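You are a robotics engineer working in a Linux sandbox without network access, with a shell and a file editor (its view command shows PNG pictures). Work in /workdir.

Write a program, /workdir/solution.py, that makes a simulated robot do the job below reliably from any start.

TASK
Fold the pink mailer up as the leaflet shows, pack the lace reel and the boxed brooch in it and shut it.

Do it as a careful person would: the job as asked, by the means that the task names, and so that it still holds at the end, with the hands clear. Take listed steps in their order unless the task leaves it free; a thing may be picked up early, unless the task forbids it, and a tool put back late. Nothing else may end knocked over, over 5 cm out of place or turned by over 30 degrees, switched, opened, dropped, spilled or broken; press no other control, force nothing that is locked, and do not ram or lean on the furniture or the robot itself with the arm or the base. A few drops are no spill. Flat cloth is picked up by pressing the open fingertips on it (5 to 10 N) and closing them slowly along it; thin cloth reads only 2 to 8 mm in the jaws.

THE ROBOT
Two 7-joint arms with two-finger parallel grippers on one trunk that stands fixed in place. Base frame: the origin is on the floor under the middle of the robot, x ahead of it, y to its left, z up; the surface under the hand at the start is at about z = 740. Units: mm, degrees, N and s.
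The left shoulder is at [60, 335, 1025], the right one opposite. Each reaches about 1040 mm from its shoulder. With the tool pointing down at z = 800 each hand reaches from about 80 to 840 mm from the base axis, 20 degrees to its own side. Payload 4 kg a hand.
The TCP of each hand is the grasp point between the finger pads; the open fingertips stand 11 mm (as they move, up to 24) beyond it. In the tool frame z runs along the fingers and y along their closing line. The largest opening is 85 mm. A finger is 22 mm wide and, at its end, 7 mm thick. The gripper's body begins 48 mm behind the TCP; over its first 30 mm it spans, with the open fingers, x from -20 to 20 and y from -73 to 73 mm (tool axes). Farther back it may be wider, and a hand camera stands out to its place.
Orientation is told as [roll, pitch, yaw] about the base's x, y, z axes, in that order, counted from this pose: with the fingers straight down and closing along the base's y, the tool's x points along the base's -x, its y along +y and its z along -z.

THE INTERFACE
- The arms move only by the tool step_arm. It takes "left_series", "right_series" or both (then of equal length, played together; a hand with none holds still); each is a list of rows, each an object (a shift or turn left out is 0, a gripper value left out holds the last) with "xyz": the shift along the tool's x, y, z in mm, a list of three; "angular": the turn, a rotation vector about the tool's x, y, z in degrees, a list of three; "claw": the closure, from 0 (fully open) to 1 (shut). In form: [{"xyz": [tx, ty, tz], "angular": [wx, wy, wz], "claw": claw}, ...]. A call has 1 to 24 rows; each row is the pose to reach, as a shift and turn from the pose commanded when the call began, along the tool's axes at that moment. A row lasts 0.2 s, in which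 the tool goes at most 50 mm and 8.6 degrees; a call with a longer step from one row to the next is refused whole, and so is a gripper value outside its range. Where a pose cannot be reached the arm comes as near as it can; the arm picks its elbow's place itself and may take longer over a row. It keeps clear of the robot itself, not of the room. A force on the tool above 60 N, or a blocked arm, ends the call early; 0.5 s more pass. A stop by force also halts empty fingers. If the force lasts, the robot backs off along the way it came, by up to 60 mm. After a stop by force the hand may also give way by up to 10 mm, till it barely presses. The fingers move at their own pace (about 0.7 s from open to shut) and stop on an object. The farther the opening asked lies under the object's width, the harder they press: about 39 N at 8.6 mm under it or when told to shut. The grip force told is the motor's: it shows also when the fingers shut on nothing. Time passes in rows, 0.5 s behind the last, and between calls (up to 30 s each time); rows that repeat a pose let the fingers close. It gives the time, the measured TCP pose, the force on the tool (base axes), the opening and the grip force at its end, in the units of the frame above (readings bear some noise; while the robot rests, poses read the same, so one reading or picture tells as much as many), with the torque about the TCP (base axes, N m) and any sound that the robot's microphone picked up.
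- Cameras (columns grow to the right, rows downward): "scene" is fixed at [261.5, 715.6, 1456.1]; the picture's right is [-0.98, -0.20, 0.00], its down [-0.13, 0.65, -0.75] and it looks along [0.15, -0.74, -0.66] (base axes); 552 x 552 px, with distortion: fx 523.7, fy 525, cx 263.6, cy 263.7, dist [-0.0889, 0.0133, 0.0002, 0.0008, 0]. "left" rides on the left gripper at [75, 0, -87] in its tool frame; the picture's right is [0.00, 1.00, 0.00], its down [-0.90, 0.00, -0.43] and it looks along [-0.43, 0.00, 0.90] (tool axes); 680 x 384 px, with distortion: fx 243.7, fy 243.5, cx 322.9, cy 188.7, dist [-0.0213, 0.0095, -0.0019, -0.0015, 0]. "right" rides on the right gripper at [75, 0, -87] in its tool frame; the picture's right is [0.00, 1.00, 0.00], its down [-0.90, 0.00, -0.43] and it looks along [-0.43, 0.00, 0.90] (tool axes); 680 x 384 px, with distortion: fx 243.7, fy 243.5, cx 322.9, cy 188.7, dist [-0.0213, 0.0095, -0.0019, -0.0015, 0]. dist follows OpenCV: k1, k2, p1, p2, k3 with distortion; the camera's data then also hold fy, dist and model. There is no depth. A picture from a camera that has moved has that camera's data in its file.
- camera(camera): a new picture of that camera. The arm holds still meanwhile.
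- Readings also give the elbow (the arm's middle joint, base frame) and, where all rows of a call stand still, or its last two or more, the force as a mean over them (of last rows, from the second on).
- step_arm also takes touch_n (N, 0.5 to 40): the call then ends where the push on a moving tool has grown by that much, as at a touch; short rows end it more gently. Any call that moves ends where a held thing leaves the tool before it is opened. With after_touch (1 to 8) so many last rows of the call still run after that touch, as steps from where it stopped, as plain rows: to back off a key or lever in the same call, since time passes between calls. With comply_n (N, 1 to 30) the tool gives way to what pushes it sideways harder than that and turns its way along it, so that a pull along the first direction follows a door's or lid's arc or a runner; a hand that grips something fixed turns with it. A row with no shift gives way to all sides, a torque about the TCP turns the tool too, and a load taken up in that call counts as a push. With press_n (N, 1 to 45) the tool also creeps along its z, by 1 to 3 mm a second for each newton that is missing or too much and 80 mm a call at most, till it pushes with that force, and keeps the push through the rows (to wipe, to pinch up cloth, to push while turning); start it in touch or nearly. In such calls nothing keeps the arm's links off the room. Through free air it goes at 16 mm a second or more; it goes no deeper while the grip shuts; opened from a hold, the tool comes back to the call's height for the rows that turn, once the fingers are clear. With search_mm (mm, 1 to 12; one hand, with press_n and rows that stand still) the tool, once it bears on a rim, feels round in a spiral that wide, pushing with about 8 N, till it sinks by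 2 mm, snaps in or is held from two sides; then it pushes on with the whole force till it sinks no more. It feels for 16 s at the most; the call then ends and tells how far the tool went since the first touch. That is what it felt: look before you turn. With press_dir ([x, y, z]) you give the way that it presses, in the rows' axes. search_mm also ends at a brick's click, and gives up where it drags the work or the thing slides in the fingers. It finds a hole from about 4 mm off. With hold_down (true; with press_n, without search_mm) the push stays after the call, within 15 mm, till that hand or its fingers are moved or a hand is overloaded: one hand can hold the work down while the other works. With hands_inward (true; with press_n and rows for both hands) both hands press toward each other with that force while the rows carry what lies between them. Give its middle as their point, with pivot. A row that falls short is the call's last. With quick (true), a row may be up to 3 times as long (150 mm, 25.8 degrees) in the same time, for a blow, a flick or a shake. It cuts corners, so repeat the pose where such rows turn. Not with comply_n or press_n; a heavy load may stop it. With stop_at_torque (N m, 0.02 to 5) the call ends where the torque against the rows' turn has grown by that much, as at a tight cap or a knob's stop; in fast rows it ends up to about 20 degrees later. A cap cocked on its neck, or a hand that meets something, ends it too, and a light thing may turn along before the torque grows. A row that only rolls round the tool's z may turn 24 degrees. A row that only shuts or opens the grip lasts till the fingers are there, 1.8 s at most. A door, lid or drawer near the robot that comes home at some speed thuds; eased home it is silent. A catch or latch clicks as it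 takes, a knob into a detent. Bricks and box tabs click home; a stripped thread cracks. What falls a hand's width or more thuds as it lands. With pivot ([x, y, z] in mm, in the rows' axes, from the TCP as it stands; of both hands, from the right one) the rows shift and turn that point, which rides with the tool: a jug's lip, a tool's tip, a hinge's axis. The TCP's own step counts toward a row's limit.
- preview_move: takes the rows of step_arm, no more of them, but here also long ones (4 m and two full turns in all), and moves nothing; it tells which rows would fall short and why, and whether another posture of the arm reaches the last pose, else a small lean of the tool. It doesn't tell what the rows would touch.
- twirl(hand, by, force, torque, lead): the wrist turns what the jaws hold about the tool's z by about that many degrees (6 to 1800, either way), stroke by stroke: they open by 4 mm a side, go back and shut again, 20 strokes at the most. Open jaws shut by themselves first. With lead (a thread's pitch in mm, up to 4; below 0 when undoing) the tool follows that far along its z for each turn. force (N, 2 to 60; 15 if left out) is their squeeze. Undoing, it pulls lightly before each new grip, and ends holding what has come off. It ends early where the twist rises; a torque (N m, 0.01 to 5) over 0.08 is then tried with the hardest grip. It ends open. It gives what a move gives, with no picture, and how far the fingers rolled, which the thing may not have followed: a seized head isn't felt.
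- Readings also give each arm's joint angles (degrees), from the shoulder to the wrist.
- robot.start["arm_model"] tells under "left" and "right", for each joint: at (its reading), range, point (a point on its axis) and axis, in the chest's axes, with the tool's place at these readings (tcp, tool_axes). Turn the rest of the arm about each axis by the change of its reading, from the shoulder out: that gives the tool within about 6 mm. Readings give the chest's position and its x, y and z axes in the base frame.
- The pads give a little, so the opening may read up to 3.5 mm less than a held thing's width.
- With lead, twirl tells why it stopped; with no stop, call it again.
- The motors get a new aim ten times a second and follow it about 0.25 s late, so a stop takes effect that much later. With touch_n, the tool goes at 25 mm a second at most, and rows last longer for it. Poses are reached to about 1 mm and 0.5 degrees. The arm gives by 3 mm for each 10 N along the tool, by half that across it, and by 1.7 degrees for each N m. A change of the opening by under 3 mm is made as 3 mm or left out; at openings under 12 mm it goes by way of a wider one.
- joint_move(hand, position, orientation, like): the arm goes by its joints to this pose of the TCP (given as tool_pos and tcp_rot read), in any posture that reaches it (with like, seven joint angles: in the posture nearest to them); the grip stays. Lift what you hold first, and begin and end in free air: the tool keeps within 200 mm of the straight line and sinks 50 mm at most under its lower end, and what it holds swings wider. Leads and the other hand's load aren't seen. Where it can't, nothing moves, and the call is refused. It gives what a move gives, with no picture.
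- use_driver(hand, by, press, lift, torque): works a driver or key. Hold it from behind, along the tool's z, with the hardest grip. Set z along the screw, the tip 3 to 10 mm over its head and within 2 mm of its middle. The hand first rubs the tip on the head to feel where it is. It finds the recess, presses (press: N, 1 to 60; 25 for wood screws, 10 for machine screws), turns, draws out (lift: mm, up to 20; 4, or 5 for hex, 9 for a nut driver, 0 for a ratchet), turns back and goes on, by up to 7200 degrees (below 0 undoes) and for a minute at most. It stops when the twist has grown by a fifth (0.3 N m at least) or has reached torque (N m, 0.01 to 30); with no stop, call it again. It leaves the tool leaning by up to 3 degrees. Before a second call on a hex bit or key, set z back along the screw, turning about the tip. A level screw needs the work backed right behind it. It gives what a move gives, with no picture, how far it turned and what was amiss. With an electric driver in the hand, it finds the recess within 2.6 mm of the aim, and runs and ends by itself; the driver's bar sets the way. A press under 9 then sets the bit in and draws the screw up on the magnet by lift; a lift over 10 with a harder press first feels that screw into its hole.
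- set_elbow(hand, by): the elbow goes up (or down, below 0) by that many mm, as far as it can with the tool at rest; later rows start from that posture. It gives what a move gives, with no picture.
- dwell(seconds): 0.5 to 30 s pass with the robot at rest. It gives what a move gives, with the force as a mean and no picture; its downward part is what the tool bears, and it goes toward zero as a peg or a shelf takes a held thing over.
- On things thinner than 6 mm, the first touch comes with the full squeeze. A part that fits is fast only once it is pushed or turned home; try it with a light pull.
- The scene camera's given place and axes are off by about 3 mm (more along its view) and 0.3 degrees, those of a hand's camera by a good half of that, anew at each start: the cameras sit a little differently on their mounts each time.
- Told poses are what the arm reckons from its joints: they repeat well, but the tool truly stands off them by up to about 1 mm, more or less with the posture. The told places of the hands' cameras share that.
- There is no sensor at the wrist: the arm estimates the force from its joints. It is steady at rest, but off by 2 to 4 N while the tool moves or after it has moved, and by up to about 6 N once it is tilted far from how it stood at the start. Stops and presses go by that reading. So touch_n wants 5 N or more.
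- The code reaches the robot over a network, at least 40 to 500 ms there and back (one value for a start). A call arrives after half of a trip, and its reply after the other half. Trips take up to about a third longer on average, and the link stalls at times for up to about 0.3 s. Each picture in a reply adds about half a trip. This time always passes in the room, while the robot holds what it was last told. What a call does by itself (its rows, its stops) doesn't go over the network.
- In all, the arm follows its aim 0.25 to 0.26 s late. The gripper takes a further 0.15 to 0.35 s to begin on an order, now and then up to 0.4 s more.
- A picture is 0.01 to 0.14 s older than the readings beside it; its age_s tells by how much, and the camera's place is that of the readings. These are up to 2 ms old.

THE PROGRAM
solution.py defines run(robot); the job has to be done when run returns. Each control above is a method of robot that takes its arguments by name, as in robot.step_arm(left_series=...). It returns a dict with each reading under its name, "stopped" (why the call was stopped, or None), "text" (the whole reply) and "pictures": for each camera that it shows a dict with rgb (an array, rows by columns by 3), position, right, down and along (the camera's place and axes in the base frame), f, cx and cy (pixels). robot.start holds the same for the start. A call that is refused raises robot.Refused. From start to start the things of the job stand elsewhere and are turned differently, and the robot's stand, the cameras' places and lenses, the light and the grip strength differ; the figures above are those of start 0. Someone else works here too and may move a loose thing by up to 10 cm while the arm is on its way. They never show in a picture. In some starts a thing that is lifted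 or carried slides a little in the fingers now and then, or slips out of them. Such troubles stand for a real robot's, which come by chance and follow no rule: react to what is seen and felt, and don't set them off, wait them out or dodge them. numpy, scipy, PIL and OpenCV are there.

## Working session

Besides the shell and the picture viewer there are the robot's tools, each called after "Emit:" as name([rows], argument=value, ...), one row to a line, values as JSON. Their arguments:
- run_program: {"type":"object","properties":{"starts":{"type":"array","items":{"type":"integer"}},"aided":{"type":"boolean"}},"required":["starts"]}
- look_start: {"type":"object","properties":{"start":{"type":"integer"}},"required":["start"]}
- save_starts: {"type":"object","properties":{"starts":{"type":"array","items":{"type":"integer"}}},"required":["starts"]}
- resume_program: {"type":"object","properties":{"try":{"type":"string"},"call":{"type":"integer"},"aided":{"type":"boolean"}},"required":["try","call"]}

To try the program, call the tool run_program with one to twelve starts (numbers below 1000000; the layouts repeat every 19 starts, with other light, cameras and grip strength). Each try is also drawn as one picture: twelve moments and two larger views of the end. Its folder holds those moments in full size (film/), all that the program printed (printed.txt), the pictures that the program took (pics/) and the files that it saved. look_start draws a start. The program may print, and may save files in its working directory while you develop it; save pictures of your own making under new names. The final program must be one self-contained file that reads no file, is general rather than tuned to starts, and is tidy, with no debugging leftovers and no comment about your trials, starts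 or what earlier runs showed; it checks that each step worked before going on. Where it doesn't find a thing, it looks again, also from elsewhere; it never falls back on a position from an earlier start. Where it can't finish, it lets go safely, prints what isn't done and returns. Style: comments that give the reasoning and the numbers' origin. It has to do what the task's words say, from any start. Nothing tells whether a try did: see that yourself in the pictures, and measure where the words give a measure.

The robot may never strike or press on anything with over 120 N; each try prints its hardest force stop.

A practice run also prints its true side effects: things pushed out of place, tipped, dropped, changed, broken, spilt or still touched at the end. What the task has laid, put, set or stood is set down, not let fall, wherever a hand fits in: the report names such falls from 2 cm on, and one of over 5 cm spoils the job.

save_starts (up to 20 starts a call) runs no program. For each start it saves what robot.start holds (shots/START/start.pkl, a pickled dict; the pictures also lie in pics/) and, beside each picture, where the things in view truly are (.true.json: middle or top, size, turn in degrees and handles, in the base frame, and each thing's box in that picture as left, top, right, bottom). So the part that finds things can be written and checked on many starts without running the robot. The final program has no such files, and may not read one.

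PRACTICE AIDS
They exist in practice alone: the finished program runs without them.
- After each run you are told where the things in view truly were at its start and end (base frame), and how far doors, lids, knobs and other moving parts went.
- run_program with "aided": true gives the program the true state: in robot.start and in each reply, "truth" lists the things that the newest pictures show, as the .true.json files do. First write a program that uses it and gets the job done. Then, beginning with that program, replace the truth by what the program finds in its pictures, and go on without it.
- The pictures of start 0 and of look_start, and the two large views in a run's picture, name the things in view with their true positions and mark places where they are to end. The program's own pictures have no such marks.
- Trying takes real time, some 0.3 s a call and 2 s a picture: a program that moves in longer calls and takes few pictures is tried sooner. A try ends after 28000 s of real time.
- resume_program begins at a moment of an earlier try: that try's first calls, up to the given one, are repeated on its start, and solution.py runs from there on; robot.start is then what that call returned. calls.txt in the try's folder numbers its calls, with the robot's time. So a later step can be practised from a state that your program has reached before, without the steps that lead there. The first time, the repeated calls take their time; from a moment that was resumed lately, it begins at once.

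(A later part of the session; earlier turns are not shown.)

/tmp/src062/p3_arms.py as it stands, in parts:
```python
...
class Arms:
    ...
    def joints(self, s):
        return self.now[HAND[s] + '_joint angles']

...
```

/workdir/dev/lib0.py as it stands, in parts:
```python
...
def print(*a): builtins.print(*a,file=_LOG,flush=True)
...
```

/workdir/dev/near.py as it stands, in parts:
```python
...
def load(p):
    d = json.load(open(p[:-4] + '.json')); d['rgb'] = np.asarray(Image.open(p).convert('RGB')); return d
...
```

Emit:
run_program(starts=[2,7,10,13], aided=true)

```text
start 2: the program ran to its end; ended at 472 s after 193 calls; force stops 0; side effects: none; picture: runs/069_start2/film.png
truly, at the start (base frame, mm): pink mailer middle [392.0, 73.0, 741.0], turned -138.0 degrees; lace reel middle [313.0, 259.0, 749.0], turned 170.0 degrees; pink mailer inside top [395.0, 70.0, 743.0], turned -138.0 degrees; boxed brooch middle [352.0, -366.0, 749.0], turned -66.0 degrees; pink mailer left inner wall middle [528.0, 197.0, 741.0], turned to -0.0 degrees (shut 90.0, open 0.0); pink mailer tuck flap middle [556.0, -106.0, 741.0], turned to -0.0 degrees (shut 90.0, open 0.0); pink mailer left wall top middle [503.0, 174.0, 741.0], turned to -0.0 degrees (shut 90.0, open 0.0); pink mailer right lid wing middle [433.0, -113.0, 741.0], turned to 0.0 degrees (shut 90.0, open 0.0); pink mailer lid middle [503.0, -49.0, 741.0], turned to -0.0 degrees (shut 90.0, open 0.0); pink mailer left front ear middle [413.0, 202.0, 741.0], turned to -0.0 degrees (shut 90.0, open 0.0); pink mailer left outer wall middle [477.0, 150.0, 741.0], turned to -0.0 degrees (shut 90.0, open 0.0); mailer leaflet middle [737.0, -5.0, 873.0], turned -94.0 degrees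; pink mailer left lid wing middle [573.0, 16.0, 741.0], turned to 0.0 degrees (shut 90.0, open 0.0); pink mailer back wall middle [449.0, 11.0, 741.0], turned to -0.0 degrees (shut 90.0, open 0.0); pink mailer right back ear middle [372.0, -57.0, 741.0], turned to 0.0 degrees (shut 90.0, open 0.0); pink mailer left back ear middle [523.0, 82.0, 741.0], turned to 0.0 degrees (shut 90.0, open 0.0)
truly, at the end (base frame, mm): pink mailer left wall top middle [435.0, 49.0, 804.0], turned to 94.7 degrees (shut 90.0, open 0.0); pink mailer right wall top middle [432.0, -111.0, 804.0], turned to 94.1 degrees (shut 90.0, open 0.0); pink mailer left outer wall middle [435.0, 53.0, 773.0], turned to 89.6 degrees (shut 90.0, open 0.0); pink mailer right outer wall middle [432.0, -114.0, 773.0], turned to 89.6 degrees (shut 90.0, open 0.0); pink mailer right lid wing middle [434.0, -101.0, 779.0], turned to 94.8 degrees (shut 90.0, open 0.0); pink mailer left lid wing middle [436.0, 36.0, 780.0], turned to 103.3 degrees (shut 90.0, open 0.0); pink mailer right inner wall middle [432.0, -107.0, 773.0], turned to 85.2 degrees (shut 90.0, open 0.0); pink mailer lid middle [434.0, -31.0, 802.0], turned to 91.5 degrees (shut 90.0, open 0.0); pink mailer front wall middle [382.0, -30.0, 773.0], turned to 89.2 degrees (shut 90.0, open 0.0); pink mailer tuck flap middle [385.0, -30.0, 772.0], turned to 88.1 degrees (shut 90.0, open 0.0); pink mailer back wall middle [485.0, -32.0, 773.0], turned to 91.1 degrees (shut 90.0, open 0.0); mailer leaflet middle [737.0, -5.0, 873.0], turned -94.0 degrees
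truly, parts that move: pink mailer left inner wall turns from 90 (shut) to 0 (open) degrees: -0 at the start, -0 to 109.3 on the way, 84.6 at the end; pink mailer tuck flap turns from 90 (shut) to 0 (open) degrees: -0 at the start, -0 to 110.3 on the way, 88.1 at the end; pink mailer left wall top turns from 90 (shut) to 0 (open) degrees: -0 at the start, -0 to 99.4 on the way, 94.7 at the end; pink mailer right lid wing turns from 90 (shut) to 0 (open) degrees: 0 at the start, -0.5 to 169.4 on the way, 94.8 at the end; pink mailer lid turns from 90 (shut) to 0 (open) degrees: -0 at the start, -0 to 91.5 on the way, 91.5 at the end; pink mailer left front ear turns from 90 (shut) to 0 (open) degrees: -0 at the start, -39.7 to 163 on the way, 89.4 at the end; pink mailer left outer wall turns from 90 (shut) to 0 (open) degrees: -0 at the start, -0 to 90.4 on the way, 89.6 at the end; pink mailer left lid wing turns from 90 (shut) to 0 (open) degrees: 0 at the start, 0 to 172 on the way, 103.3 at the end

start 7: the program ran to its end; ended at 103 s after 40 calls; force stops 0; side effects: mailer is still touched; picture: runs/069_start7/film.png
truly, at the start (base frame, mm): pink mailer middle [546.0, -148.0, 741.0], turned 36.0 degrees; lace reel middle [450.0, 214.0, 749.0], turned 71.0 degrees; pink mailer inside top [544.0, -145.0, 743.0], turned 36.0 degrees; boxed brooch middle [515.0, -442.0, 749.0], turned 169.0 degrees; pink mailer left front ear middle [512.0, -274.0, 741.0], turned to -0.0 degrees (shut 90.0, open 0.0); pink mailer left inner wall middle [398.0, -257.0, 741.0], turned to -0.0 degrees (shut 90.0, open 0.0); pink mailer tuck flap middle [402.0, 47.0, 741.0], turned to -0.0 degrees (shut 90.0, open 0.0); pink mailer right lid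 wing middle [525.0, 41.0, 741.0], turned to 0.0 degrees (shut 90.0, open 0.0); pink mailer left wall top middle [425.0, -237.0, 741.0], turned to -0.0 degrees (shut 90.0, open 0.0); pink mailer lid middle [448.0, -15.0, 741.0], turned to -0.0 degrees (shut 90.0, open 0.0); pink mailer left outer wall middle [454.0, -216.0, 741.0], turned to -0.0 degrees (shut 90.0, open 0.0); pink mailer right back ear middle [580.0, -21.0, 741.0], turned to 0.0 degrees (shut 90.0, open 0.0); pink mailer back wall middle [497.0, -81.0, 741.0], turned to -0.0 degrees (shut 90.0, open 0.0); pink mailer left lid wing middle [372.0, -72.0, 741.0], turned to 0.0 degrees (shut 90.0, open 0.0); pink mailer front wall middle [595.0, -214.0, 741.0], turned to 0.0 degrees (shut 90.0, open 0.0); pink mailer left back ear middle [415.0, -143.0, 741.0], turned to 0.0 degrees (shut 90.0, open 0.0)
truly, at the end (base frame, mm): pink mailer middle [421.0, -108.0, 741.0], turned -88.0 degrees; lace reel middle [450.0, 214.0, 749.0], turned 71.0 degrees; pink mailer inside top [425.0, -108.0, 743.0], turned -88.0 degrees; boxed brooch middle [515.0, -442.0, 749.0], turned 169.0 degrees; pink mailer back wall middle [498.0, -105.0, 761.0], turned to 37.3 degrees (shut 90.0, open 0.0); pink mailer front wall middle [369.0, -111.0, 773.0], turned to 88.1 degrees (shut 90.0, open 0.0); pink mailer right back ear middle [501.0, -208.0, 760.0], turned to 0.5 degrees (shut 90.0, open 0.0); pink mailer right outer wall middle [426.0, -223.0, 742.0], turned to 0.1 degrees (shut 90.0, open 0.0); pink mailer right front ear middle [359.0, -209.0, 771.0], turned to -38.0 degrees (shut 90.0, open 0.0); pink mailer right wall top middle [427.0, -258.0, 742.0], turned to 0.0 degrees (shut 90.0, open 0.0); pink mailer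 lid middle [562.0, -102.0, 810.0], turned to 0.3 degrees (shut 90.0, open 0.0); pink mailer right lid wing middle [566.0, -197.0, 810.0], turned to 0.2 degrees (shut 90.0, open 0.0); pink mailer left back ear middle [492.0, -3.0, 760.0], turned to 0.1 degrees (shut 90.0, open 0.0); pink mailer left outer wall middle [416.0, 6.0, 742.0], turned to 0.1 degrees (shut 90.0, open 0.0); pink mailer left front ear middle [351.0, -14.0, 771.0], turned to -38.0 degrees (shut 90.0, open 0.0); pink mailer right inner wall middle [429.0, -292.0, 742.0], turned to -0.0 degrees (shut 90.0, open 0.0)
truly, parts that move: pink mailer left front ear turns from 90 (shut) to 0 (open) degrees: -0 at the start, -38.1 to 0.1 on the way, -38 at the end; pink mailer left inner wall turns from 90 (shut) to 0 (open) degrees: -0 at the start, -0 to -0 on the way, -0 at the end; pink mailer tuck flap turns from 90 (shut) to 0 (open) degrees: -0 at the start, -0 to -0 on the way, 0 at the end; pink mailer right lid wing turns from 90 (shut) to 0 (open) degrees: 0 at the start, 0 to 0.2 on the way, 0.2 at the end; pink mailer left wall top turns from 90 (shut) to 0 (open) degrees: -0 at the start, -0 to -0 on the way, 0 at the end; pink mailer lid turns from 90 (shut) to 0 (open) degrees: -0 at the start, -0 to 0.6 on the way, 0.3 at the end; pink mailer left outer wall turns from 90 (shut) to 0 (open) degrees: -0 at the start, -0 to 0.3 on the way, 0.1 at the end; pink mailer right back ear turns from 90 (shut) to 0 (open) degrees: 0 at the start, 0 to 0.5 on the way, 0.5 at the end
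FAILED it found no way there; nothing moved

start 10: the program ran to its end; ended at 272 s after 133 calls; force stops 0; side effects: none; picture: runs/069_start10/film.png
truly, at the start (base frame, mm): pink mailer middle [441.0, -13.0, 741.0], turned -85.0 degrees; lace reel middle [442.0, 272.0, 749.0], turned -13.0 degrees; pink mailer inside top [445.0, -12.0, 743.0], turned -85.0 degrees; boxed brooch middle [518.0, -357.0, 749.0], turned 141.0 degrees; pink mailer left back ear middle [514.0, 96.0, 741.0], turned to 0.0 degrees (shut 90.0, open 0.0); pink mailer left wall top middle [428.0, 136.0, 741.0], turned to -0.0 degrees (shut 90.0, open 0.0); pink mailer left inner wall middle [425.0, 170.0, 741.0], turned to -0.0 degrees (shut 90.0, open 0.0); pink mailer left lid wing middle [597.0, 96.0, 741.0], turned to 0.0 degrees (shut 90.0, open 0.0); pink mailer left outer wall middle [431.0, 102.0, 741.0], turned to -0.0 degrees (shut 90.0, open 0.0); pink mailer back wall middle [524.0, -6.0, 741.0], turned to -0.0 degrees (shut 90.0, open 0.0); pink mailer lid middle [605.0, 2.0, 741.0], turned to -0.0 degrees (shut 90.0, open 0.0); pink mailer left front ear middle [351.0, 82.0, 741.0], turned to -0.0 degrees (shut 90.0, open 0.0); pink mailer right inner wall middle [457.0, -196.0, 741.0], turned to -0.0 degrees (shut 90.0, open 0.0); pink mailer right wall top middle [455.0, -162.0, 741.0], turned to -0.0 degrees (shut 90.0, open 0.0); pink mailer tuck flap middle [683.0, 8.0, 741.0], turned to -0.0 degrees (shut 90.0, open 0.0); pink mailer right outer wall middle [451.0, -127.0, 741.0], turned to -0.0 degrees (shut 90.0, open 0.0)
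truly, at the end (base frame, mm): pink mailer middle [456.0, -45.0, 741.0], turned -90.0 degrees; lace reel middle [477.0, -19.0, 752.0], turned -13.0 degrees; pink mailer inside top [460.0, -45.0, 743.0], turned -90.0 degrees; boxed brooch middle [446.0, -78.0, 752.0], turned 180.0 degrees; pink mailer left lid wing middle [509.0, 50.0, 854.0], turned to 0.1 degrees (shut 90.0, open 0.0); pink mailer right lid wing middle [508.0, -141.0, 854.0], turned to 0.2 degrees (shut 90.0, open 0.0); pink mailer left wall top middle [457.0, 35.0, 804.0], turned to 94.5 degrees (shut 90.0, open 0.0); pink mailer right wall top middle [456.0, -125.0, 804.0], turned to 94.7 degrees (shut 90.0, open 0.0); pink mailer left outer wall middle [457.0, 38.0, 773.0], turned to 89.6 degrees (shut 90.0, open 0.0); pink mailer right outer wall middle [456.0, -129.0, 773.0], turned to 89.6 degrees (shut 90.0, open 0.0); pink mailer left front ear middle [428.0, 35.0, 772.0], turned to 89.4 degrees (shut 90.0, open 0.0); pink mailer right front ear middle [427.0, -125.0, 772.0], turned to 89.4 degrees (shut 90.0, open 0.0); pink mailer left inner wall middle [457.0, 31.0, 773.0], turned to 84.8 degrees (shut 90.0, open 0.0); pink mailer right inner wall middle [456.0, -122.0, 773.0], turned to 84.6 degrees (shut 90.0, open 0.0); pink mailer left back ear middle [486.0, 35.0, 772.0], turned to 89.4 degrees (shut 90.0, open 0.0); pink mailer lid middle [509.0, -45.0, 854.0], turned to 0.6 degrees (shut 90.0, open 0.0)
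truly, parts that move: pink mailer left back ear turns from 90 (shut) to 0 (open) degrees: 0 at the start, -0.4 to 160.2 on the way, 89.4 at the end; pink mailer left wall top turns from 90 (shut) to 0 (open) degrees: -0 at the start, -0.3 to 99.5 on the way, 94.5 at the end; pink mailer left inner wall turns from 90 (shut) to 0 (open) degrees: -0 at the start, -0 to 109.4 on the way, 84.8 at the end; pink mailer left lid wing turns from 90 (shut) to 0 (open) degrees: 0 at the start, 0 to 0.1 on the way, 0.1 at the end; pink mailer left outer wall turns from 90 (shut) to 0 (open) degrees: -0 at the start, -0 to 90.4 on the way, 89.6 at the end; pink mailer back wall turns from 90 (shut) to 0 (open) degrees: -0 at the start, -0 to 90.7 on the way, 89.3 at the end; pink mailer lid turns from 90 (shut) to 0 (open) degrees: -0 at the start, -0 to 0.7 on the way, 0.6 at the end; pink mailer left front ear turns from 90 (shut) to 0 (open) degrees: -0 at the start, -38.3 to 164.8 on the way, 89.4 at the end
FAILED it found no way there; nothing moved

start 13: the program ran to its end; ended at 382 s after 170 calls; force stops 0; side effects: none; picture: runs/069_start13/film.png
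truly, at the start (base frame, mm): pink mailer middle [443.0, 12.0, 741.0], turned -125.0 degrees; lace reel middle [470.0, 228.0, 749.0], turned -154.0 degrees; pink mailer inside top [446.0, 10.0, 743.0], turned -125.0 degrees; boxed brooch middle [508.0, -358.0, 749.0], turned 35.0 degrees; pink mailer left wall top middle [530.0, 135.0, 741.0], turned to -0.0 degrees (shut 90.0, open 0.0); pink mailer left inner wall middle [549.0, 162.0, 741.0], turned to -0.0 degrees (shut 90.0, open 0.0); pink mailer left outer wall middle [509.0, 106.0, 741.0], turned to -0.0 degrees (shut 90.0, open 0.0); pink mailer left front ear middle [436.0, 143.0, 741.0], turned to -0.0 degrees (shut 90.0, open 0.0); pink mailer left back ear middle [569.0, 49.0, 741.0], turned to 0.0 degrees (shut 90.0, open 0.0); pink mailer right back ear middle [450.0, -119.0, 741.0], turned to 0.0 degrees (shut 90.0, open 0.0); pink mailer front wall middle [375.0, 60.0, 741.0], turned to 0.0 degrees (shut 90.0, open 0.0); pink mailer back wall middle [511.0, -36.0, 741.0], turned to -0.0 degrees (shut 90.0, open 0.0); pink mailer right lid wing middle [522.0, -160.0, 741.0], turned to 0.0 degrees (shut 90.0, open 0.0); pink mailer right wall top middle [356.0, -110.0, 741.0], turned to -0.0 degrees (shut 90.0, open 0.0); pink mailer right outer wall middle [376.0, -81.0, 741.0], turned to -0.0 degrees (shut 90.0, open 0.0); pink mailer left lid wing middle [632.0, -5.0, 741.0], turned to 0.0 degrees (shut 90.0, open 0.0)
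truly, at the end (base frame, mm): pink mailer right wall top middle [448.0, -114.0, 804.0], turned to 94.3 degrees (shut 90.0, open 0.0); pink mailer left wall top middle [453.0, 47.0, 804.0], turned to 94.5 degrees (shut 90.0, open 0.0); pink mailer right outer wall middle [448.0, -117.0, 773.0], turned to 89.6 degrees (shut 90.0, open 0.0); pink mailer left outer wall middle [453.0, 50.0, 773.0], turned to 89.6 degrees (shut 90.0, open 0.0); pink mailer right lid wing middle [450.0, -104.0, 779.0], turned to 94.4 degrees (shut 90.0, open 0.0); pink mailer right inner wall middle [448.0, -110.0, 773.0], turned to 85.0 degrees (shut 90.0, open 0.0); pink mailer left inner wall middle [453.0, 43.0, 773.0], turned to 84.9 degrees (shut 90.0, open 0.0); pink mailer left lid wing middle [454.0, 33.0, 780.0], turned to 103.3 degrees (shut 90.0, open 0.0); pink mailer lid middle [451.0, -33.0, 802.0], turned to 91.5 degrees (shut 90.0, open 0.0); pink mailer front wall middle [398.0, -32.0, 773.0], turned to 89.3 degrees (shut 90.0, open 0.0); pink mailer tuck flap middle [401.0, -32.0, 772.0], turned to 88.1 degrees (shut 90.0, open 0.0); pink mailer back wall middle [501.0, -35.0, 773.0], turned to 91.1 degrees (shut 90.0, open 0.0)
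truly, parts that move: pink mailer left wall top turns from 90 (shut) to 0 (open) degrees: -0 at the start, -0 to 98.7 on the way, 94.5 at the end; pink mailer left inner wall turns from 90 (shut) to 0 (open) degrees: -0 at the start, -0 to 109.6 on the way, 84.9 at the end; pink mailer left outer wall turns from 90 (shut) to 0 (open) degrees: -0 at the start, -0 to 90.3 on the way, 89.6 at the end; pink mailer left front ear turns from 90 (shut) to 0 (open) degrees: -0 at the start, -39 to 168.3 on the way, 89.4 at the end; pink mailer left back ear turns from 90 (shut) to 0 (open) degrees: 0 at the start, -0.4 to 158 on the way, 89.5 at the end; pink mailer right back ear turns from 90 (shut) to 0 (open) degrees: 0 at the start, 0 to 163.5 on the way, 89.5 at the end; pink mailer front wall turns from 90 (shut) to 0 (open) degrees: 0 at the start, 0 to 143.5 on the way, 89.3 at the end; pink mailer back wall turns from 90 (shut) to 0 (open) degrees: -0 at the start, -0 to 91.1 on the way, 91.1 at the end
```

```bash
cd /workdir; dev/S 069 | cut -c1-200; dev/L 069_start2 | grep -E "crease_on" 
```

```text
# 069_start10
  sights 1,1,-0/343 2,1,1/164 -0,3,-0/130 0,2,-0/172 -1,-2,-1/115 -0,1,-0/140 1,-0,-0/186
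  16 t56 take_posture:615 l F0,0,0 e1 g0 J[  4  21 -39  90  14  74 136] r F0,0,1 e1 g0
  33 t99 take_posture:615 l F1,-1,0 e0 g0 J[ 36  13  34 107 139 -68 -29] r F-2,-3,30 e7 g0
  grip z24.5 G29
  File "solution.py", line 615, in take_posture
    File "solution.py", line 1468, in call
# 069_start13
  sights 0,2,0/329 1,1,-0/149 -1,4,0/149 -1,1,0/169 -2,-3,-1/92 -1,0,-0/100 -0,1,-0/140 -0,1,-0/151 -1,1,0/172
  16 t64 take_posture:615 l F1,-2,-2 e0 g0 J[  7  23 -39  87  15  75 136] r F0,0,0 e1 g0
  33 t111 take_posture:615 l F1,-1,-1 e0 g0 J[ 38  14  33 105 138 -68 -30] r F-2,-2,29 e8 g0
  grip z25.3 G36
      lace reel true [20.1 25.7 12. ] -155.0 0 
      boxed brooch true [ -6.8 -34.3  12. ] 88.0 0 
  ALL DONE bw=90 fw=89 l=92 lbe=90 lfe=89 liw=85 llw=103 low=90 lwt=94 rbe=90 rfe=89 riw=85 rlw=94 row=90 rwt=94 tf=88
# 069_start2
  sights -0,-1,0/375 -0,-1,-0/201 0,-0,0/133 0,-1,0/179 -0,-2,-0/119 -0,-2,0/138 -0,-0,0/199 0,-0,0/215 -1,-0,0/190
  23 t75 take_posture:615 l F1,-1,0 e0 g0 J[  6  12 -42 101   9  71 132] r F1,1,-2 e1 g0
  55 t169 take_posture:615 l F1,-2,1 e1 g0 J[ 29   5  18 115 144 -61 -34] r F0,-4,30 e8 g0 [342 -54 -4 t0]
  grip z28.7 G30
  126 t328 let_go_of_bo:1129 l F2,-1,1 e1 g0 r F1,1,-2 e1 g0 ELBOW-675,1238 J[-70  60 -62 120   2  35 100]
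  154 t382 pack:1240 r F0,2,-2 e1 g0 ELBOW-674,1236 J[-70  61 -62 119   3  35 100]
  155 t383 hold_lid:1257 l F1,-1,0 e2 g0 r F0,1,-2 e1 g0 ELBOW-673,1236 J[-70  61 -62 119   3  35 100]
  156 t391 take_posture:615 l F1,0,0 e2 g0 r F2,2,-2 e1 g0 J[ -3  45  39 122 113 -82  -9]
  178 t440 swing:1329 l F3,-3,6 e3 g6 r F-2,0,-1 e2 g0 [436 -50 -1 t0] l=63 tf=107
      lace reel true [19.6 24.3 12. ] 94.0 0 
      boxed brooch true [ -9.4 -34.2  12. ] -1.0 0 
  ALL DONE bw=91 fw=89 l=92 lbe=90 lfe=89 liw=85 llw=103 low=90 lwt=95 rbe=90 rfe=89 riw=85 rlw=95 row=90 rwt=94 tf=88
# 069_start7
  sights 0,1,0/392
  23 t72 take_posture:615 l F1,0,0 e0 g0 J[ 27  22 -17  84   7  75 132] r F-2,-1,2 e1 g0
  File "solution.py", line 615, in take_posture
    File "solution.py", line 1468, in call
24 t79 crease_on_ta:879 l F1,-1,1 e1 g85 r F2,0,0 e2 g0    
25 t81 crease_on_ta:881 r F-2,-5,28 e4 g0 z26.6 G25 [318 -55 -3 t0]   
26 t83 crease_on_ta:884 l F-8,1,3 e7 g86 [319 -54 -3 t0]   
27 t88 crease_on_ta:885 l F-8,0,2 e6 g86 [323 -54 -4 t19] bw=19 fw=10  
28 t90 crease_on_ta:886 l F1,-2,0 e1 g85 [321 -53 -4 t3] bw=3 fw=1  
29 t93 crease_on_ta:884 l F-7,0,4 e4 g86    
30 t99 crease_on_ta:885 l F-7,-1,2 e5 g86 [328 -53 -4 t29] bw=29 fw=8 row=2  
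31 t100 crease_on_ta:885 l F-7,-1,2 e5 g86    
32 t102 crease_on_ta:886 l F2,-1,1 e1 g85 [322 -53 -4 t9] bw=9 fw=1  
33 t105 crease_on_ta:884 l F-2,-1,4 e2 g85    
34 t111 crease_on_ta:885 l F-4,-3,2 e3 g85 [330 -53 -4 t33] bw=33 fw=6  
35 t113 crease_on_ta:885 l F-4,-1,2 e3 g85 [331 -53 -4 t36] bw=35  
36 t116 crease_on_ta:886 l F1,-1,1 e1 g85 [323 -53 -4 t13] bw=13 fw=1  
37 t118 crease_on_ta:887 l F-1,-1,0 e1 g85    
38 t122 crease_on_ta:888 l F1,-2,2 e1 g3 [371 -56 -4 t88] bw=88  
39 t124 crease_on_ta:890 l F1,-2,2 e1 g3    
40 t127 crease_on_ta:894 l F1,-2,2 e1 g3 r F2,-4,29 e9 g0    
41 t129 crease_on_ta:895 l F7,-3,2 e2 g3 [338 -54 -4 t48] bw=48 fw=41  
42 t132 crease_on_ta:896 r F0,1,-2 e5 g0 [334 -54 -3 t49]   
43 t134 crease_on_ta:897 l F0,-2,3 e1 g3 [318 -53 -3 t1] bw=41 fw=88  
44 t138 crease_on_ta:898 l F0,-2,0 e1 g0 [341 -54 -4 t0] fw=43  
```

```bash
cd /workdir && dev/L 069_start7 | tail -14; dev/L 069_start10 | tail -22;  dev/L 069_start2 | sed -n '/change_hands/,/pick_up/p' | cut -c1-150 | head -50; cat dev/kin.py
```

```text
37 t100 fold_front:923 l F-1,0,1 e1 g0  fw=132  
38 t101 fold_front:924 l F0,0,2 e1 g0  fw=88  
39 t103 bend_wrist:827 l F1,-1,0 e1 g0 J[  9  19 -31  92   2  65 137]    
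File "solution.py", line 615, in take_posture
    self.note(self.robot.joint_move(hand=HAND[s], position=position.tolist(),
              ~~~~~~~~~~~~~~~~~~~~~^^^^^^^^^^^^^^^^^^^^^^^^^^^^^^^^^^^^^^^^^^
                                    orientation=turn.tolist(), like=list(joints)))
                                    ^^^^^^^^^^^^^^^^^^^^^^^^^^^^^^^^^^^^^^^^^^^^^
    o = getattr(s.r, name)(**kw); s.n += 1; s.see(o)
    return self._answer()
           ~~~~~~~~~~~~^^
Refused: it found no way there; nothing moved

123 t258 <genexpr>:1200 r F1,1,0 e2 g85    
125 t260 pick_up:1203 r F1,1,0 e2 g54    
126 t264 pack:1227 r F1,2,0 e1 g54    
127 t265 pack:1230 r F0,-1,-2 e1 g54    
128 t266 pack:1236 r F0,-1,-1 e0 g63    
129 t268 pack:1237 r F2,-1,0 e1 g85    
   fit square 0.91 [448.2 -78.2  -1. ] [446.0, -78.0, 752.0]
131 t271 pack:1240 r F2,0,1 e1 g0    
    lace reel true [21. 26. 12.] -13.0 0 seen [20.8 27.2  0. ] 0.0
    boxed brooch true [-10. -33.  12.] 180.0 0 seen [ -8.7 -33.1   0. ] -1.0
132 t272 hold_lid:1257 l F1,-2,0 e1 g0 J[-36  44 -30 121 -54  38 144] r F2,1,1 e1 g0    
File "solution.py", line 615, in take_posture
    self.note(self.robot.joint_move(hand=HAND[s], position=position.tolist(),
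              ~~~~~~~~~~~~~~~~~~~~~^^^^^^^^^^^^^^^^^^^^^^^^^^^^^^^^^^^^^^^^^^
                                    orientation=turn.tolist(), like=list(joints)))
                                    ^^^^^^^^^^^^^^^^^^^^^^^^^^^^^^^^^^^^^^^^^^^^^
    o = getattr(s.r, name)(**kw); s.n += 1; s.see(o)
    return self._answer()
           ~~~~~~~~~~~~^^
Refused: it found no way there; nothing moved

93 t255 change_hands:1114 r F1,-1,0 e0 g35 J[-14  44 -42 128  -3   6  75] [431 -53 -1 t0]   
94 t258 change_hands:1115 r F3,0,0 e2 g3 J[-14  44 -42 128  -3   6  75] [430 -53 -1 t0]   
95 t259 change_hands:1120 r F0,-2,20 e2 g3 z57.5 G31 J[-14  44 -42 128  -3   6  75]    
96 t261 change_hands:1121 l F1,-2,1 e4 g30    
97 t263 change_hands:1122 l F2,-2,-1 e1 g0    
   sight [-0.4 -1.7 -0.1] +- [0.9 0.4 0.3] n119 lfe -36(-39)
99 t268 swing_flap:1009 l F0,1,-1 e1 g0  lbe=161  
100 t269 swing_flap:1012 l F0,1,0 e1 g0 r F0,-1,20 e5 g3 J[-13  44 -42 128  -3   6  75]    
101 t272 swing_flap:1013 l F1,-3,0 e1 g0  lbe=89  
102 t276 swing_flap:1009 l F4,-1,0 e1 g0  lbe=99 lfe=163  
103 t278 swing_flap:1012 l F3,0,0 e0 g0 r F0,-2,22 e4 g3 J[-13  44 -42 128  -3   6  75]    
104 t280 swing_flap:1013 l F1,-2,-1 e0 g0  lbe=89 lfe=90  
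105 t282 fold_ears:1031 l F2,-2,1 e1 g0    
   sight [-0.1 -1.5  0.2] +- [0.7 0.4 0.3] n138 fw 89(90) lbe 84(89) lfe 84(90)
107 t285 fold_ears:1039 l F2,-1,1 e1 g0    
108 t287 raise_side:1063 l F1,-1,1 e0 g0 r F1,1,1 e4 g3 J[-28  54 -51 131   2   3  81] [428 -58 -1 t8]   
109 t289 raise_side:1064 l F2,0,1 e1 g0 [429 -58 -1 t8]   
110 t291 raise_side:1065 r F-1,-1,3 e2 g3 J[-15  45 -43 128  -2   5  75] [432 -53 -1 t1] liw=5 low=10 lwt=6  
111 t292 raise_side:1066 r F-2,-1,18 e2 g3 z54.8 G30 J[-13  45 -42 128  -2   6  75] [432 -52 -1 t1]   
112 t296 raise_side:1067 l F0,-1,4 e1 g0 [432 -52 -1 t0] liw=10 low=90 lwt=87  
113 t299 raise_side:1070 l F1,-2,0 e1 g0  liw=2 lwt=43  
   creases low 46(90) lwt 45(43) liw -0(2)
115 t301 roll_side:1090 l F1,-2,1 e1 g0    
116 t304 roll_side:1092 l F1,-1,1 e1 g50  low=45  
117 t307 roll_side:1093 l F0,2,0 e1 g50  liw=4 low=90 lwt=60  
118 t311 roll_side:1094 l F2,0,2 e3 g34 [433 -52 -1 t0] liw=48 lwt=99  STOP stopped in row 8 (left hand): the held thing left the tool; the commanded 
119 t312 roll_side:1094 l F1,4,6 e2 g34    
120 t315 roll_side:1095 l F0,4,8 e4 g9  liw=109 lwt=71  
121 t317 roll_side:1097 l F0,-1,2 e0 g30  liw=100 lwt=79  
122 t319 roll_side:1099 l F0,0,1 e1 g0    
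123 t321 roll_side:1100 l F0,-2,13 e6 g0 z89.5 G25  liw=85 lwt=95 HEARD click 
124 t322 roll_side:1103 l F0,-1,-1 e6 g0    
125 t324 let_go_of_bo:1128 r F1,0,0 e6 g35 J[-12  45 -40 128  -1   3  74]    
126 t328 let_go_of_bo:1129 l F2,-1,1 e1 g0 r F1,1,-2 e1 g0 ELBOW-675,1238 J[-70  60 -62 120   2  35 100]    
   sight [-0.3 -0.1  0.4] +- [0.3 0.3 0.2] n199 l 2(0) low 90(90) row 89(90)
129 t333 pick_up:1193 l F-1,-2,1 e1 g85    
import pickle,numpy as np
from scipy.spatial.transform import Rotation as Rot
_M=pickle.load(open('/workdir/shots/0/start.pkl','rb'))['arm_model']
CH=np.array([0,0,1025.])
def rod(a,t):
    K=np.array([[0,-a[2],a[1]],[a[2],0,-a[0]],[-a[1],a[0],0]]); return np.eye(3)+np.sin(t)*K+(1-np.cos(t))*K@K
class Kin:
    def __init__(s,h):
        m=_M[h]; s.q0=np.radians(m['at']); s.P=np.array(m['point'])+CH; s.A=np.array(m['axis']); s.A/=np.linalg.norm(s.A,axis=1)[:,None]
        s.t=np.array(m['tcp'])+CH; s.R=Rot.from_matrix(np.array(m['tool_axes']).T).as_matrix(); s.lim=np.radians(m['range'])
    def fk(s,q):
        R,t=np.eye(3),np.zeros(3); P=[];A=[]
        for i in range(7):
            P.append(R@s.P[i]+t); A.append(R@s.A[i]); Q=rod(s.A[i],q[i]-s.q0[i]); t=t+R@(s.P[i]-Q@s.P[i]); R=R@Q
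        p=R@s.t+t; P=np.array(P);A=np.array(A)
        return p,R@s.R,np.vstack([np.cross(A,p-P).T/1000,A.T]),P
    def step(s,q,p,R,W=np.ones(7),it=6):
        for _ in range(it):
            p0,R0,J,P=s.fk(q); e=np.r_[(p-p0)/1000,Rot.from_matrix(R@R0.T).as_rotvec()]
            if np.abs(e).max()<2e-4: break
            w=W.copy()
            for k in range(3):
                d=(w[:,None]*J.T)@np.linalg.solve((J*w)@J.T+1e-6*np.eye(6),e); d*=min(1,.3/np.abs(d).max())
                bad=((q+d>s.lim[:,1])&(d>0)|(q+d<s.lim[:,0])&(d<0))&(w>0)
                if not bad.any(): break
                w[bad]=0
            q=np.clip(q+d,*s.lim.T)
        return q
```

```bash
cd /workdir && python - <<'EOF'
import pickle, glob, numpy as np
np.set_printoptions(suppress=True, precision=0, linewidth=220)
for d in sorted(glob.glob('runs/06[0-9]_*')):
    try: J=pickle.load(open(d+'/joints.pkl','rb'))
    except Exception: continue
    prev=None
    for n,name,kw,o in J:
        if name=='joint_move' and prev is not None and n>5:
            h=kw['hand']
            print(d[5:],n,h[0],np.array(prev[h+'_joint angles']),'->',np.array(o[h+'_joint angles']),np.array(prev[h+'_tool_pos']),np.array(kw['position']),'%.0fs'%(o['time']-prev['time']))
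        prev=o
    if d in('runs/069_start7','runs/069_start10'):
        print('  LAST',d,np.array(o['left_joint angles']),np.array(o['left_tool_pos']),np.array(o['right_joint angles']),np.array(o['right_tool_pos']), o['left_elbow'],o['right_elbow'])
print([o['text'] for n,name,kw,o in J if name=='joint_move'][-1][:900])
EOF
```

```text
061_start4 135 l [ 41.  55.  59. 118.  84. -93. -29.] -> [ 23.  43.  29. 118.  92. -68. -28.] [488.  78. 857.] [487.  78. 855.] 2s
064_start35 16 r [ 45.   2.  44. 124. 134. -65. -64.] -> [  4.   9. -38. 104.   6.  70. 137.] [ 326. -120. 1025.] [ 326. -120. 1024.] 11s
064_start35 32 r [-25.   6. -58. 109.  -4.  63. 151.] -> [ -7.   0. -16. 119. 146. -61. -35.] [ 324. -129. 1021.] [ 325. -130. 1021.] 11s
064_start35 84 r [-26.  40. -11. 126. 114. -48. -20.] -> [  8.  42.  36. 127. 105. -76. -12.] [ 419. -200.  849.] [ 420. -196.  855.] 4s
065_start17 16 l [ 57.   6.  42. 120. 127. -59. -72.] -> [ 16.  19. -43.  93.  14.  73. 122.] [ 332.   34. 1024.] [ 331.   35. 1024.] 11s
065_start17 33 l [ -6.  17. -58. 101.   8.  62. 130.] -> [ 31.   4.   7. 115. 144. -54. -47.] [ 331.   46. 1021.] [ 330.   45. 1021.] 10s
065_start17 78 l [  2.  37.   9. 129.  97. -56. -17.] -> [ 19.  40.  31. 129.  95. -70. -17.] [419. 118. 855.] [423. 114. 855.] 2s
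065_start20 19 l [ 53.  14.  63. 117. 127. -77. -55.] -> [  1.  15. -40.  97.  10.  71. 139.] [ 376.  124. 1025.] [ 376.  123. 1024.] 12s
065_start20 36 l [-20.  13. -53. 103.   2.  64. 149.] -> [ 30.   6.  25. 113. 143. -64. -31.] [ 374.  131. 1021.] [ 375.  131. 1021.] 11s
065_start20 138 l [-30.  40. -17. 124. -60.  45. 154.] -> [  8.  42.  35. 126. 105. -76. -12.] [424. 201. 856.] [424. 201. 855.] 13s
065_start24 16 r [ 47.   7.  57. 121. 132. -71. -58.] -> [ -3.  10. -39. 102.   7.  70. 140.] [ 363. -155. 1024.] [ 362. -155. 1024.] 11s
065_start24 33 r [-30.   9. -57. 107.  -2.  63. 152.] -> [ 13.   2.  11. 117. 145. -63. -32.] [ 360. -163. 1021.] [ 360. -164. 1021.] 11s
065_start24 84 r [-14.  40.  14. 125. 113. -64. -13.] -> [  3.  43.  37. 125. 109. -79. -10.] [ 416. -239.  847.] [ 418. -233.  855.] 2s
065_start24 142 l [ 17.  54.  61. 127. 104. -98.  -4.] -> [  4.  43.  37. 127. 108. -78. -10.] [414. 230. 855.] [414. 230. 855.] 2s
065_start31 16 l [ 52.  14.  43. 113. 124. -66. -68.] -> [ 15.  24. -41.  86.  16.  76. 126.] [ 382.   31. 1024.] [ 382.   31. 1024.] 11s
065_start31 33 l [ -3.  23. -55.  94.  12.  65. 131.] -> [ 33.  11.  14. 108. 142. -58. -42.] [ 381.   42. 1021.] [ 382.   42. 1021.] 10s
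065_start31 77 l [  5.  39.  12. 129.  96. -58. -15.] -> [ 20.  41.  31. 127.  96. -71. -17.] [419. 115. 851.] [423. 110. 855.] 2s
065_start31 148 l [ 38.  54.  62. 129.  91. -96. -16.] -> [ 20.  41.  31. 129.  94. -70. -17.] [423. 112. 856.] [423. 112. 855.] 2s
066_start21 23 l [ 62.   2.  58. 125. 132. -62. -66.] -> [  8.  11. -40. 101.   8.  70. 133.] [ 324.   98. 1024.] [ 324.   98. 1024.] 12s
066_start6 16 l [ 41.  19.  48. 108. 124. -77. -58.] -> [  5.  23. -40.  87.  15.  75. 137.] [ 427.  100. 1024.] [ 427.   99. 1024.] 12s
066_start6 33 l [-13.  23. -53.  94.  10.  66. 143.] -> [ 36.  15.  33. 104. 139. -69. -29.] [ 425.  109. 1020.] [ 425.  109. 1021.] 11s
066_start8 17 l [ 53.  14.  50. 114. 124. -70. -64.] -> [ 12.  21. -40.  90.  14.  74. 129.] [ 381.   57. 1024.] [ 382.   57. 1024.] 12s
066_start8 34 l [ -9.  22. -57.  96.  11.  65. 134.] -> [ 37.  10.  22. 110. 141. -61. -38.] [ 380.   67. 1021.] [ 380.   66. 1021.] 11s
066_start8 79 l [  8.  39.  22. 130.  98. -64. -14.] -> [ 17.  41.  32. 129.  97. -72. -15.] [416. 138. 854.] [418. 133. 855.] 2s
067_start21 23 l [ 62.   2.  58. 125. 132. -62. -66.] -> [  8.  11. -39. 102.   7.  70. 132.] [ 324.   98. 1024.] [ 324.   98. 1024.] 12s
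068_start21 23 l [ 62.   2.  58. 125. 132. -62. -66.] -> [  8.  11. -40. 102.   7.  70. 133.] [ 324.   98. 1024.] [ 324.   98. 1024.] 12s
068_start21 54 l [-25.  14. -66. 105.   6.  63. 140.] -> [ 18.   3.   6. 116. 145. -60. -37.] [ 346.  112. 1021.] [ 346.  112. 1021.] 10s
069_start10 16 l [ 39.  16.  44. 111. 126. -73. -60.] -> [  4.  21. -39.  90.  14.  74. 136.] [ 419.  109. 1024.] [ 419.  109. 1024.] 12s
069_start10 33 l [-16.  21. -54.  95.   9.  66. 143.] -> [ 36.  13.  34. 107. 139. -68. -29.] [ 418.  120. 1021.] [ 419.  120. 1021.] 10s
  LAST runs/069_start10 [-36.  44. -30. 121. -54.  38. 144.] [448. 188. 856.] [  8.  53.  55. 119. 107. -96.  -8.] [ 442. -279.  856.] [290.0, 505.8, 1329.9] [396.1, -289.2, 1275.1]
069_start13 16 l [ 44.  18.  48. 109. 124. -75. -60.] -> [  7.  23. -39.  87.  15.  75. 136.] [ 418.   85. 1023.] [ 418.   85. 1024.] 13s
069_start13 33 l [-12.  23. -54.  94.  12.  67. 140.] -> [ 38.  14.  33. 105. 138. -68. -30.] [ 417.   94. 1021.] [ 418.   94. 1021.] 11s
069_start2 23 l [ 59.   3.  54. 124. 131. -64. -65.] -> [  6.  12. -42. 101.   9.  71. 132.] [ 327.   94. 1024.] [ 327.   94. 1024.] 11s
069_start2 55 l [-24.  16. -66. 104.   8.  63. 140.] -> [ 29.   5.  18. 115. 144. -61. -34.] [ 351.  107. 1020.] [ 352.  107. 1021.] 10s
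069_start2 156 r [-70.  61. -62. 119.   3.  35. 100.] -> [ -3.  45.  39. 122. 113. -82.  -9.] [ 418. -286.  855.] [ 418. -285.  855.] 8s
069_start7 23 l [ 48.  14.  42. 112. 123. -63. -71.] -> [ 27.  22. -17.  84.   7.  75. 132.] [ 412.   44. 1025.] [ 413.   44. 1024.] 11s
  LAST runs/069_start7 [  9.  19. -31.  92.   2.  65. 137.] [ 411.   54. 1021.] [ 14.  50.  19. 111. 111. -58.  70.] [ 448. -137.  763.] [194.0, 314.0, 1423.0] [376.9, -258.8, 1292.1]
time: 71.6
left_tool_pos: [412.7, 44.4, 1023.9]
left_tcp_rot: [0.0, -0.2, 3.0]
left_force: [0.8, -0.4, -0.1]
left_ft_torque: [0.04, 0.08, -0.02]
left_finger_gap: 0.0
left_finger_force: 25.1
left_joint angles: [27.4, 22.0, -16.9, 84.2, 6.7, 74.6, 132.0]
left_elbow: [200.9, 263.1, 1416.0]
right_tool_pos: [450.9, -290.9, 887.8]
right_tcp_rot: [-0.3, 39.8, -86.8]
right_force: [-1.8, -1.3, 1.5]
right_ft_torque: [0.02, -0.26, -0.36]
right_finger_gap: 0.0
right_finger_force: 25.3
right_joint angles: [11.1, 42.7, 50.4, 108.3, 121.3, -87.3, -19.3]
right_elbow: [345.2, -282.0, 1330.7]
chest position: [-0.1, -0.1, 1024.8]
chest axes: [[1.0, 0.0, 0.0], [0.0, 1.0, 0.0], [0.0, 0.0, 1.0]]
```

```bash
cd /workdir && cat > dev/jh.py <<'EOF'
import pickle, glob, sys, numpy as np
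np.set_printoptions(suppress=True, precision=0, linewidth=250)
steps = sys.argv[2].split(',')
for d in sorted(glob.glob('runs/%s*' % sys.argv[1])):
    try: J = pickle.load(open(d + '/joints.pkl', 'rb')); st = pickle.load(open(d + '/states.pkl', 'rb'))
    except Exception: continue
    names = list(st); S = pickle.loads(st[names[-1]][1]); L = S['lifter']
    h = {'lifter': L, 'other': -L, 'closer': S['closer'], 'guide': -S['closer']}[sys.argv[3]]; h = 'left' if h > 0 else 'right'
    out = ''
    for k in steps:
        if k not in st or names.index(k) + 1 >= len(names): continue
        a, b = st[k][0], st[names[names.index(k) + 1]][0]
        R = [o for n, _, _, o in J if a < n <= b]
        Q = np.array([o[h + '_joint angles'] for o in R]); E = np.array([o[h + '_elbow'] for o in R])
        out += ' | %s j6max %d ey %d end %s' % (k[:8], Q[:, 5].max(), np.abs(E[:, 1]).max(), Q[-1][[0, 2, 4, 5, 6]])
    if out: print(d[5:], h[0], 'y%d' % S['frame'][1], out)
EOF
python dev/jh.py '06[1-9]' first_raise,first_roll,change_hands,let_go_of_box other
```

```text
061_start3 l y34  | first_ra j6max -49 ey 398 end [ -3.  33. 113. -80. -15.] | first_ro j6max -22 ey 404 end [ 76.  58. 137. -34.   9.] | change_h j6max -63 ey 90 end [ 52.  51.  95. -64. -32.] | let_go_o j6max -63 ey 299 end [  7.  49. 108. -91. -10.]
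061_start4 r y-144  | first_ra j6max -63 ey 459 end [-12.  41. 116. -94. -17.] | first_ro j6max -22 ey 460 end [ 56.  55. 132. -33.  32.] | change_h j6max -71 ey 154 end [ 34.  53. 103. -71. -23.] | let_go_o j6max -70 ey 385 end [ -8.  48. 113. -99. -15.]
062_start19 r y7  | first_ra j6max -47 ey 376 end [  2.  36. 110. -79. -10.] | first_ro j6max -21 ey 369 end [ 82.  59. 139. -34.   2.] | change_h j6max -61 ey 77 end [ 57.  51.  92. -62. -33.] | let_go_o j6max -61 ey 283 end [ 10.  50. 107. -90.  -7.]
062_start28 r y-66  | first_ra j6max -54 ey 428 end [ -6.  42. 116. -87.  -8.] | first_ro j6max -13 ey 435 end [ 73.  58. 137. -28.  17.] | change_h j6max -64 ey 121 end [ 45.  52.  96. -64. -21.] | let_go_o j6max -64 ey 350 end [ -2.  50. 114. -93.  -5.]
062_start33 l y16  | first_ra j6max -53 ey 371 end [  1.  32. 109. -80. -21.] | first_ro j6max -32 ey 370 end [ 73.  59. 134. -41.  10.] | change_h j6max -66 ey 72 end [ 53.  52.  95. -67. -40.] | let_go_o j6max -65 ey 269 end [ 12.  49. 103. -92. -18.]
062_start35 l y27  | first_ra j6max -47 ey 392 end [ -1.  37. 111. -79.  -9.]
064_start35 l y32  | first_ra j6max -47 ey 397 end [ -2.  38. 112. -80.  -8.] | first_ro j6max -18 ey 396 end [ 82.  62. 136. -33.   7.] | change_h j6max -63 ey 79 end [ 56.  53.  92. -64. -30.] | let_go_o j6max -62 ey 302 end [  6.  51. 109. -91.  -5.]
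065_start17 r y-98  | first_ra j6max -56 ey 445 end [ -9.  43. 118. -89.  -7.] | first_ro j6max -10 ey 453 end [ 70.  58. 137. -27.  19.] | change_h j6max -65 ey 135 end [ 41.  53.  98. -66. -17.] | let_go_o j6max -65 ey 373 end [ -6.  50. 116. -94.  -3.]
065_start20 r y-9  | first_ra j6max -52 ey 376 end [  2.  43. 111. -84.  -8.] | first_ro j6max -16 ey 374 end [ 83.  62. 136. -34.   6.] | change_h j6max -64 ey 77 end [ 56.  54.  92. -64. -30.] | let_go_o j6max -62 ey 300 end [  7.  52. 109. -91.  -4.]
065_start24 l y2  | first_ra j6max -43 ey 376 end [  1.  33. 108. -75. -10.] | first_ro j6max -22 ey 368 end [ 87.  65. 134. -39.   4.] | change_h j6max -64 ey 52 end [ 63.  55.  89. -65. -35.] | let_go_o j6max -63 ey 266 end [ 13.  53. 105. -91.  -5.]
065_start31 r y-106  | first_ra j6max -52 ey 460 end [-12.  40. 120. -86.  -7.] | first_ro j6max -9 ey 473 end [ 70.  58. 138. -26.  18.] | change_h j6max -65 ey 138 end [ 41.  53.  97. -65. -17.] | let_go_o j6max -64 ey 376 end [ -7.  50. 116. -94.  -3.]
066_start6 r y-36  | first_ra j6max -50 ey 409 end [ -4.  36. 113. -82. -12.] | first_ro j6max -20 ey 415 end [ 75.  58. 137. -32.  10.] | change_h j6max -63 ey 99 end [ 50.  51.  94. -63. -29.] | let_go_o j6max -62 ey 316 end [  4.  49. 110. -91.  -9.]
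066_start8 r y-85  | first_ra j6max -50 ey 450 end [-10.  37. 118. -84.  -8.] | first_ro j6max -12 ey 459 end [ 74.  59. 137. -28.  16.] | change_h j6max -65 ey 119 end [ 45.  53.  96. -65. -20.] | let_go_o j6max -65 ey 355 end [ -3.  51. 115. -93.  -4.]
069_start10 r y-45  | first_ra j6max -49 ey 402 end [ -3.  35. 113. -80. -13.] | first_ro j6max -20 ey 401 end [ 75.  58. 137. -33.   9.] | change_h j6max -63 ey 92 end [ 52.  51.  94. -63. -31.] | let_go_o j6max -62 ey 310 end [  5.  50. 109. -91.  -9.]
069_start13 r y-31  | first_ra j6max -54 ey 408 end [ -4.  40. 114. -86. -11.] | first_ro j6max -19 ey 411 end [ 74.  58. 136. -32.  14.] | change_h j6max -65 ey 106 end [ 48.  52.  96. -65. -27.] | let_go_o j6max -64 ey 327 end [  2.  50. 111. -93.  -8.]
069_start2 r y-31  | first_ra j6max -45 ey 430 end [ -8.  33. 115. -78. -10.] | first_ro j6max 34 ey 436 end [  8. -38.  52.  35.  95.] | change_h j6max 6 ey 406 end [-13. -42.  -3.   6.  75.] | let_go_o j6max 35 ey 675 end [-70. -62.   2.  35. 100.]
```

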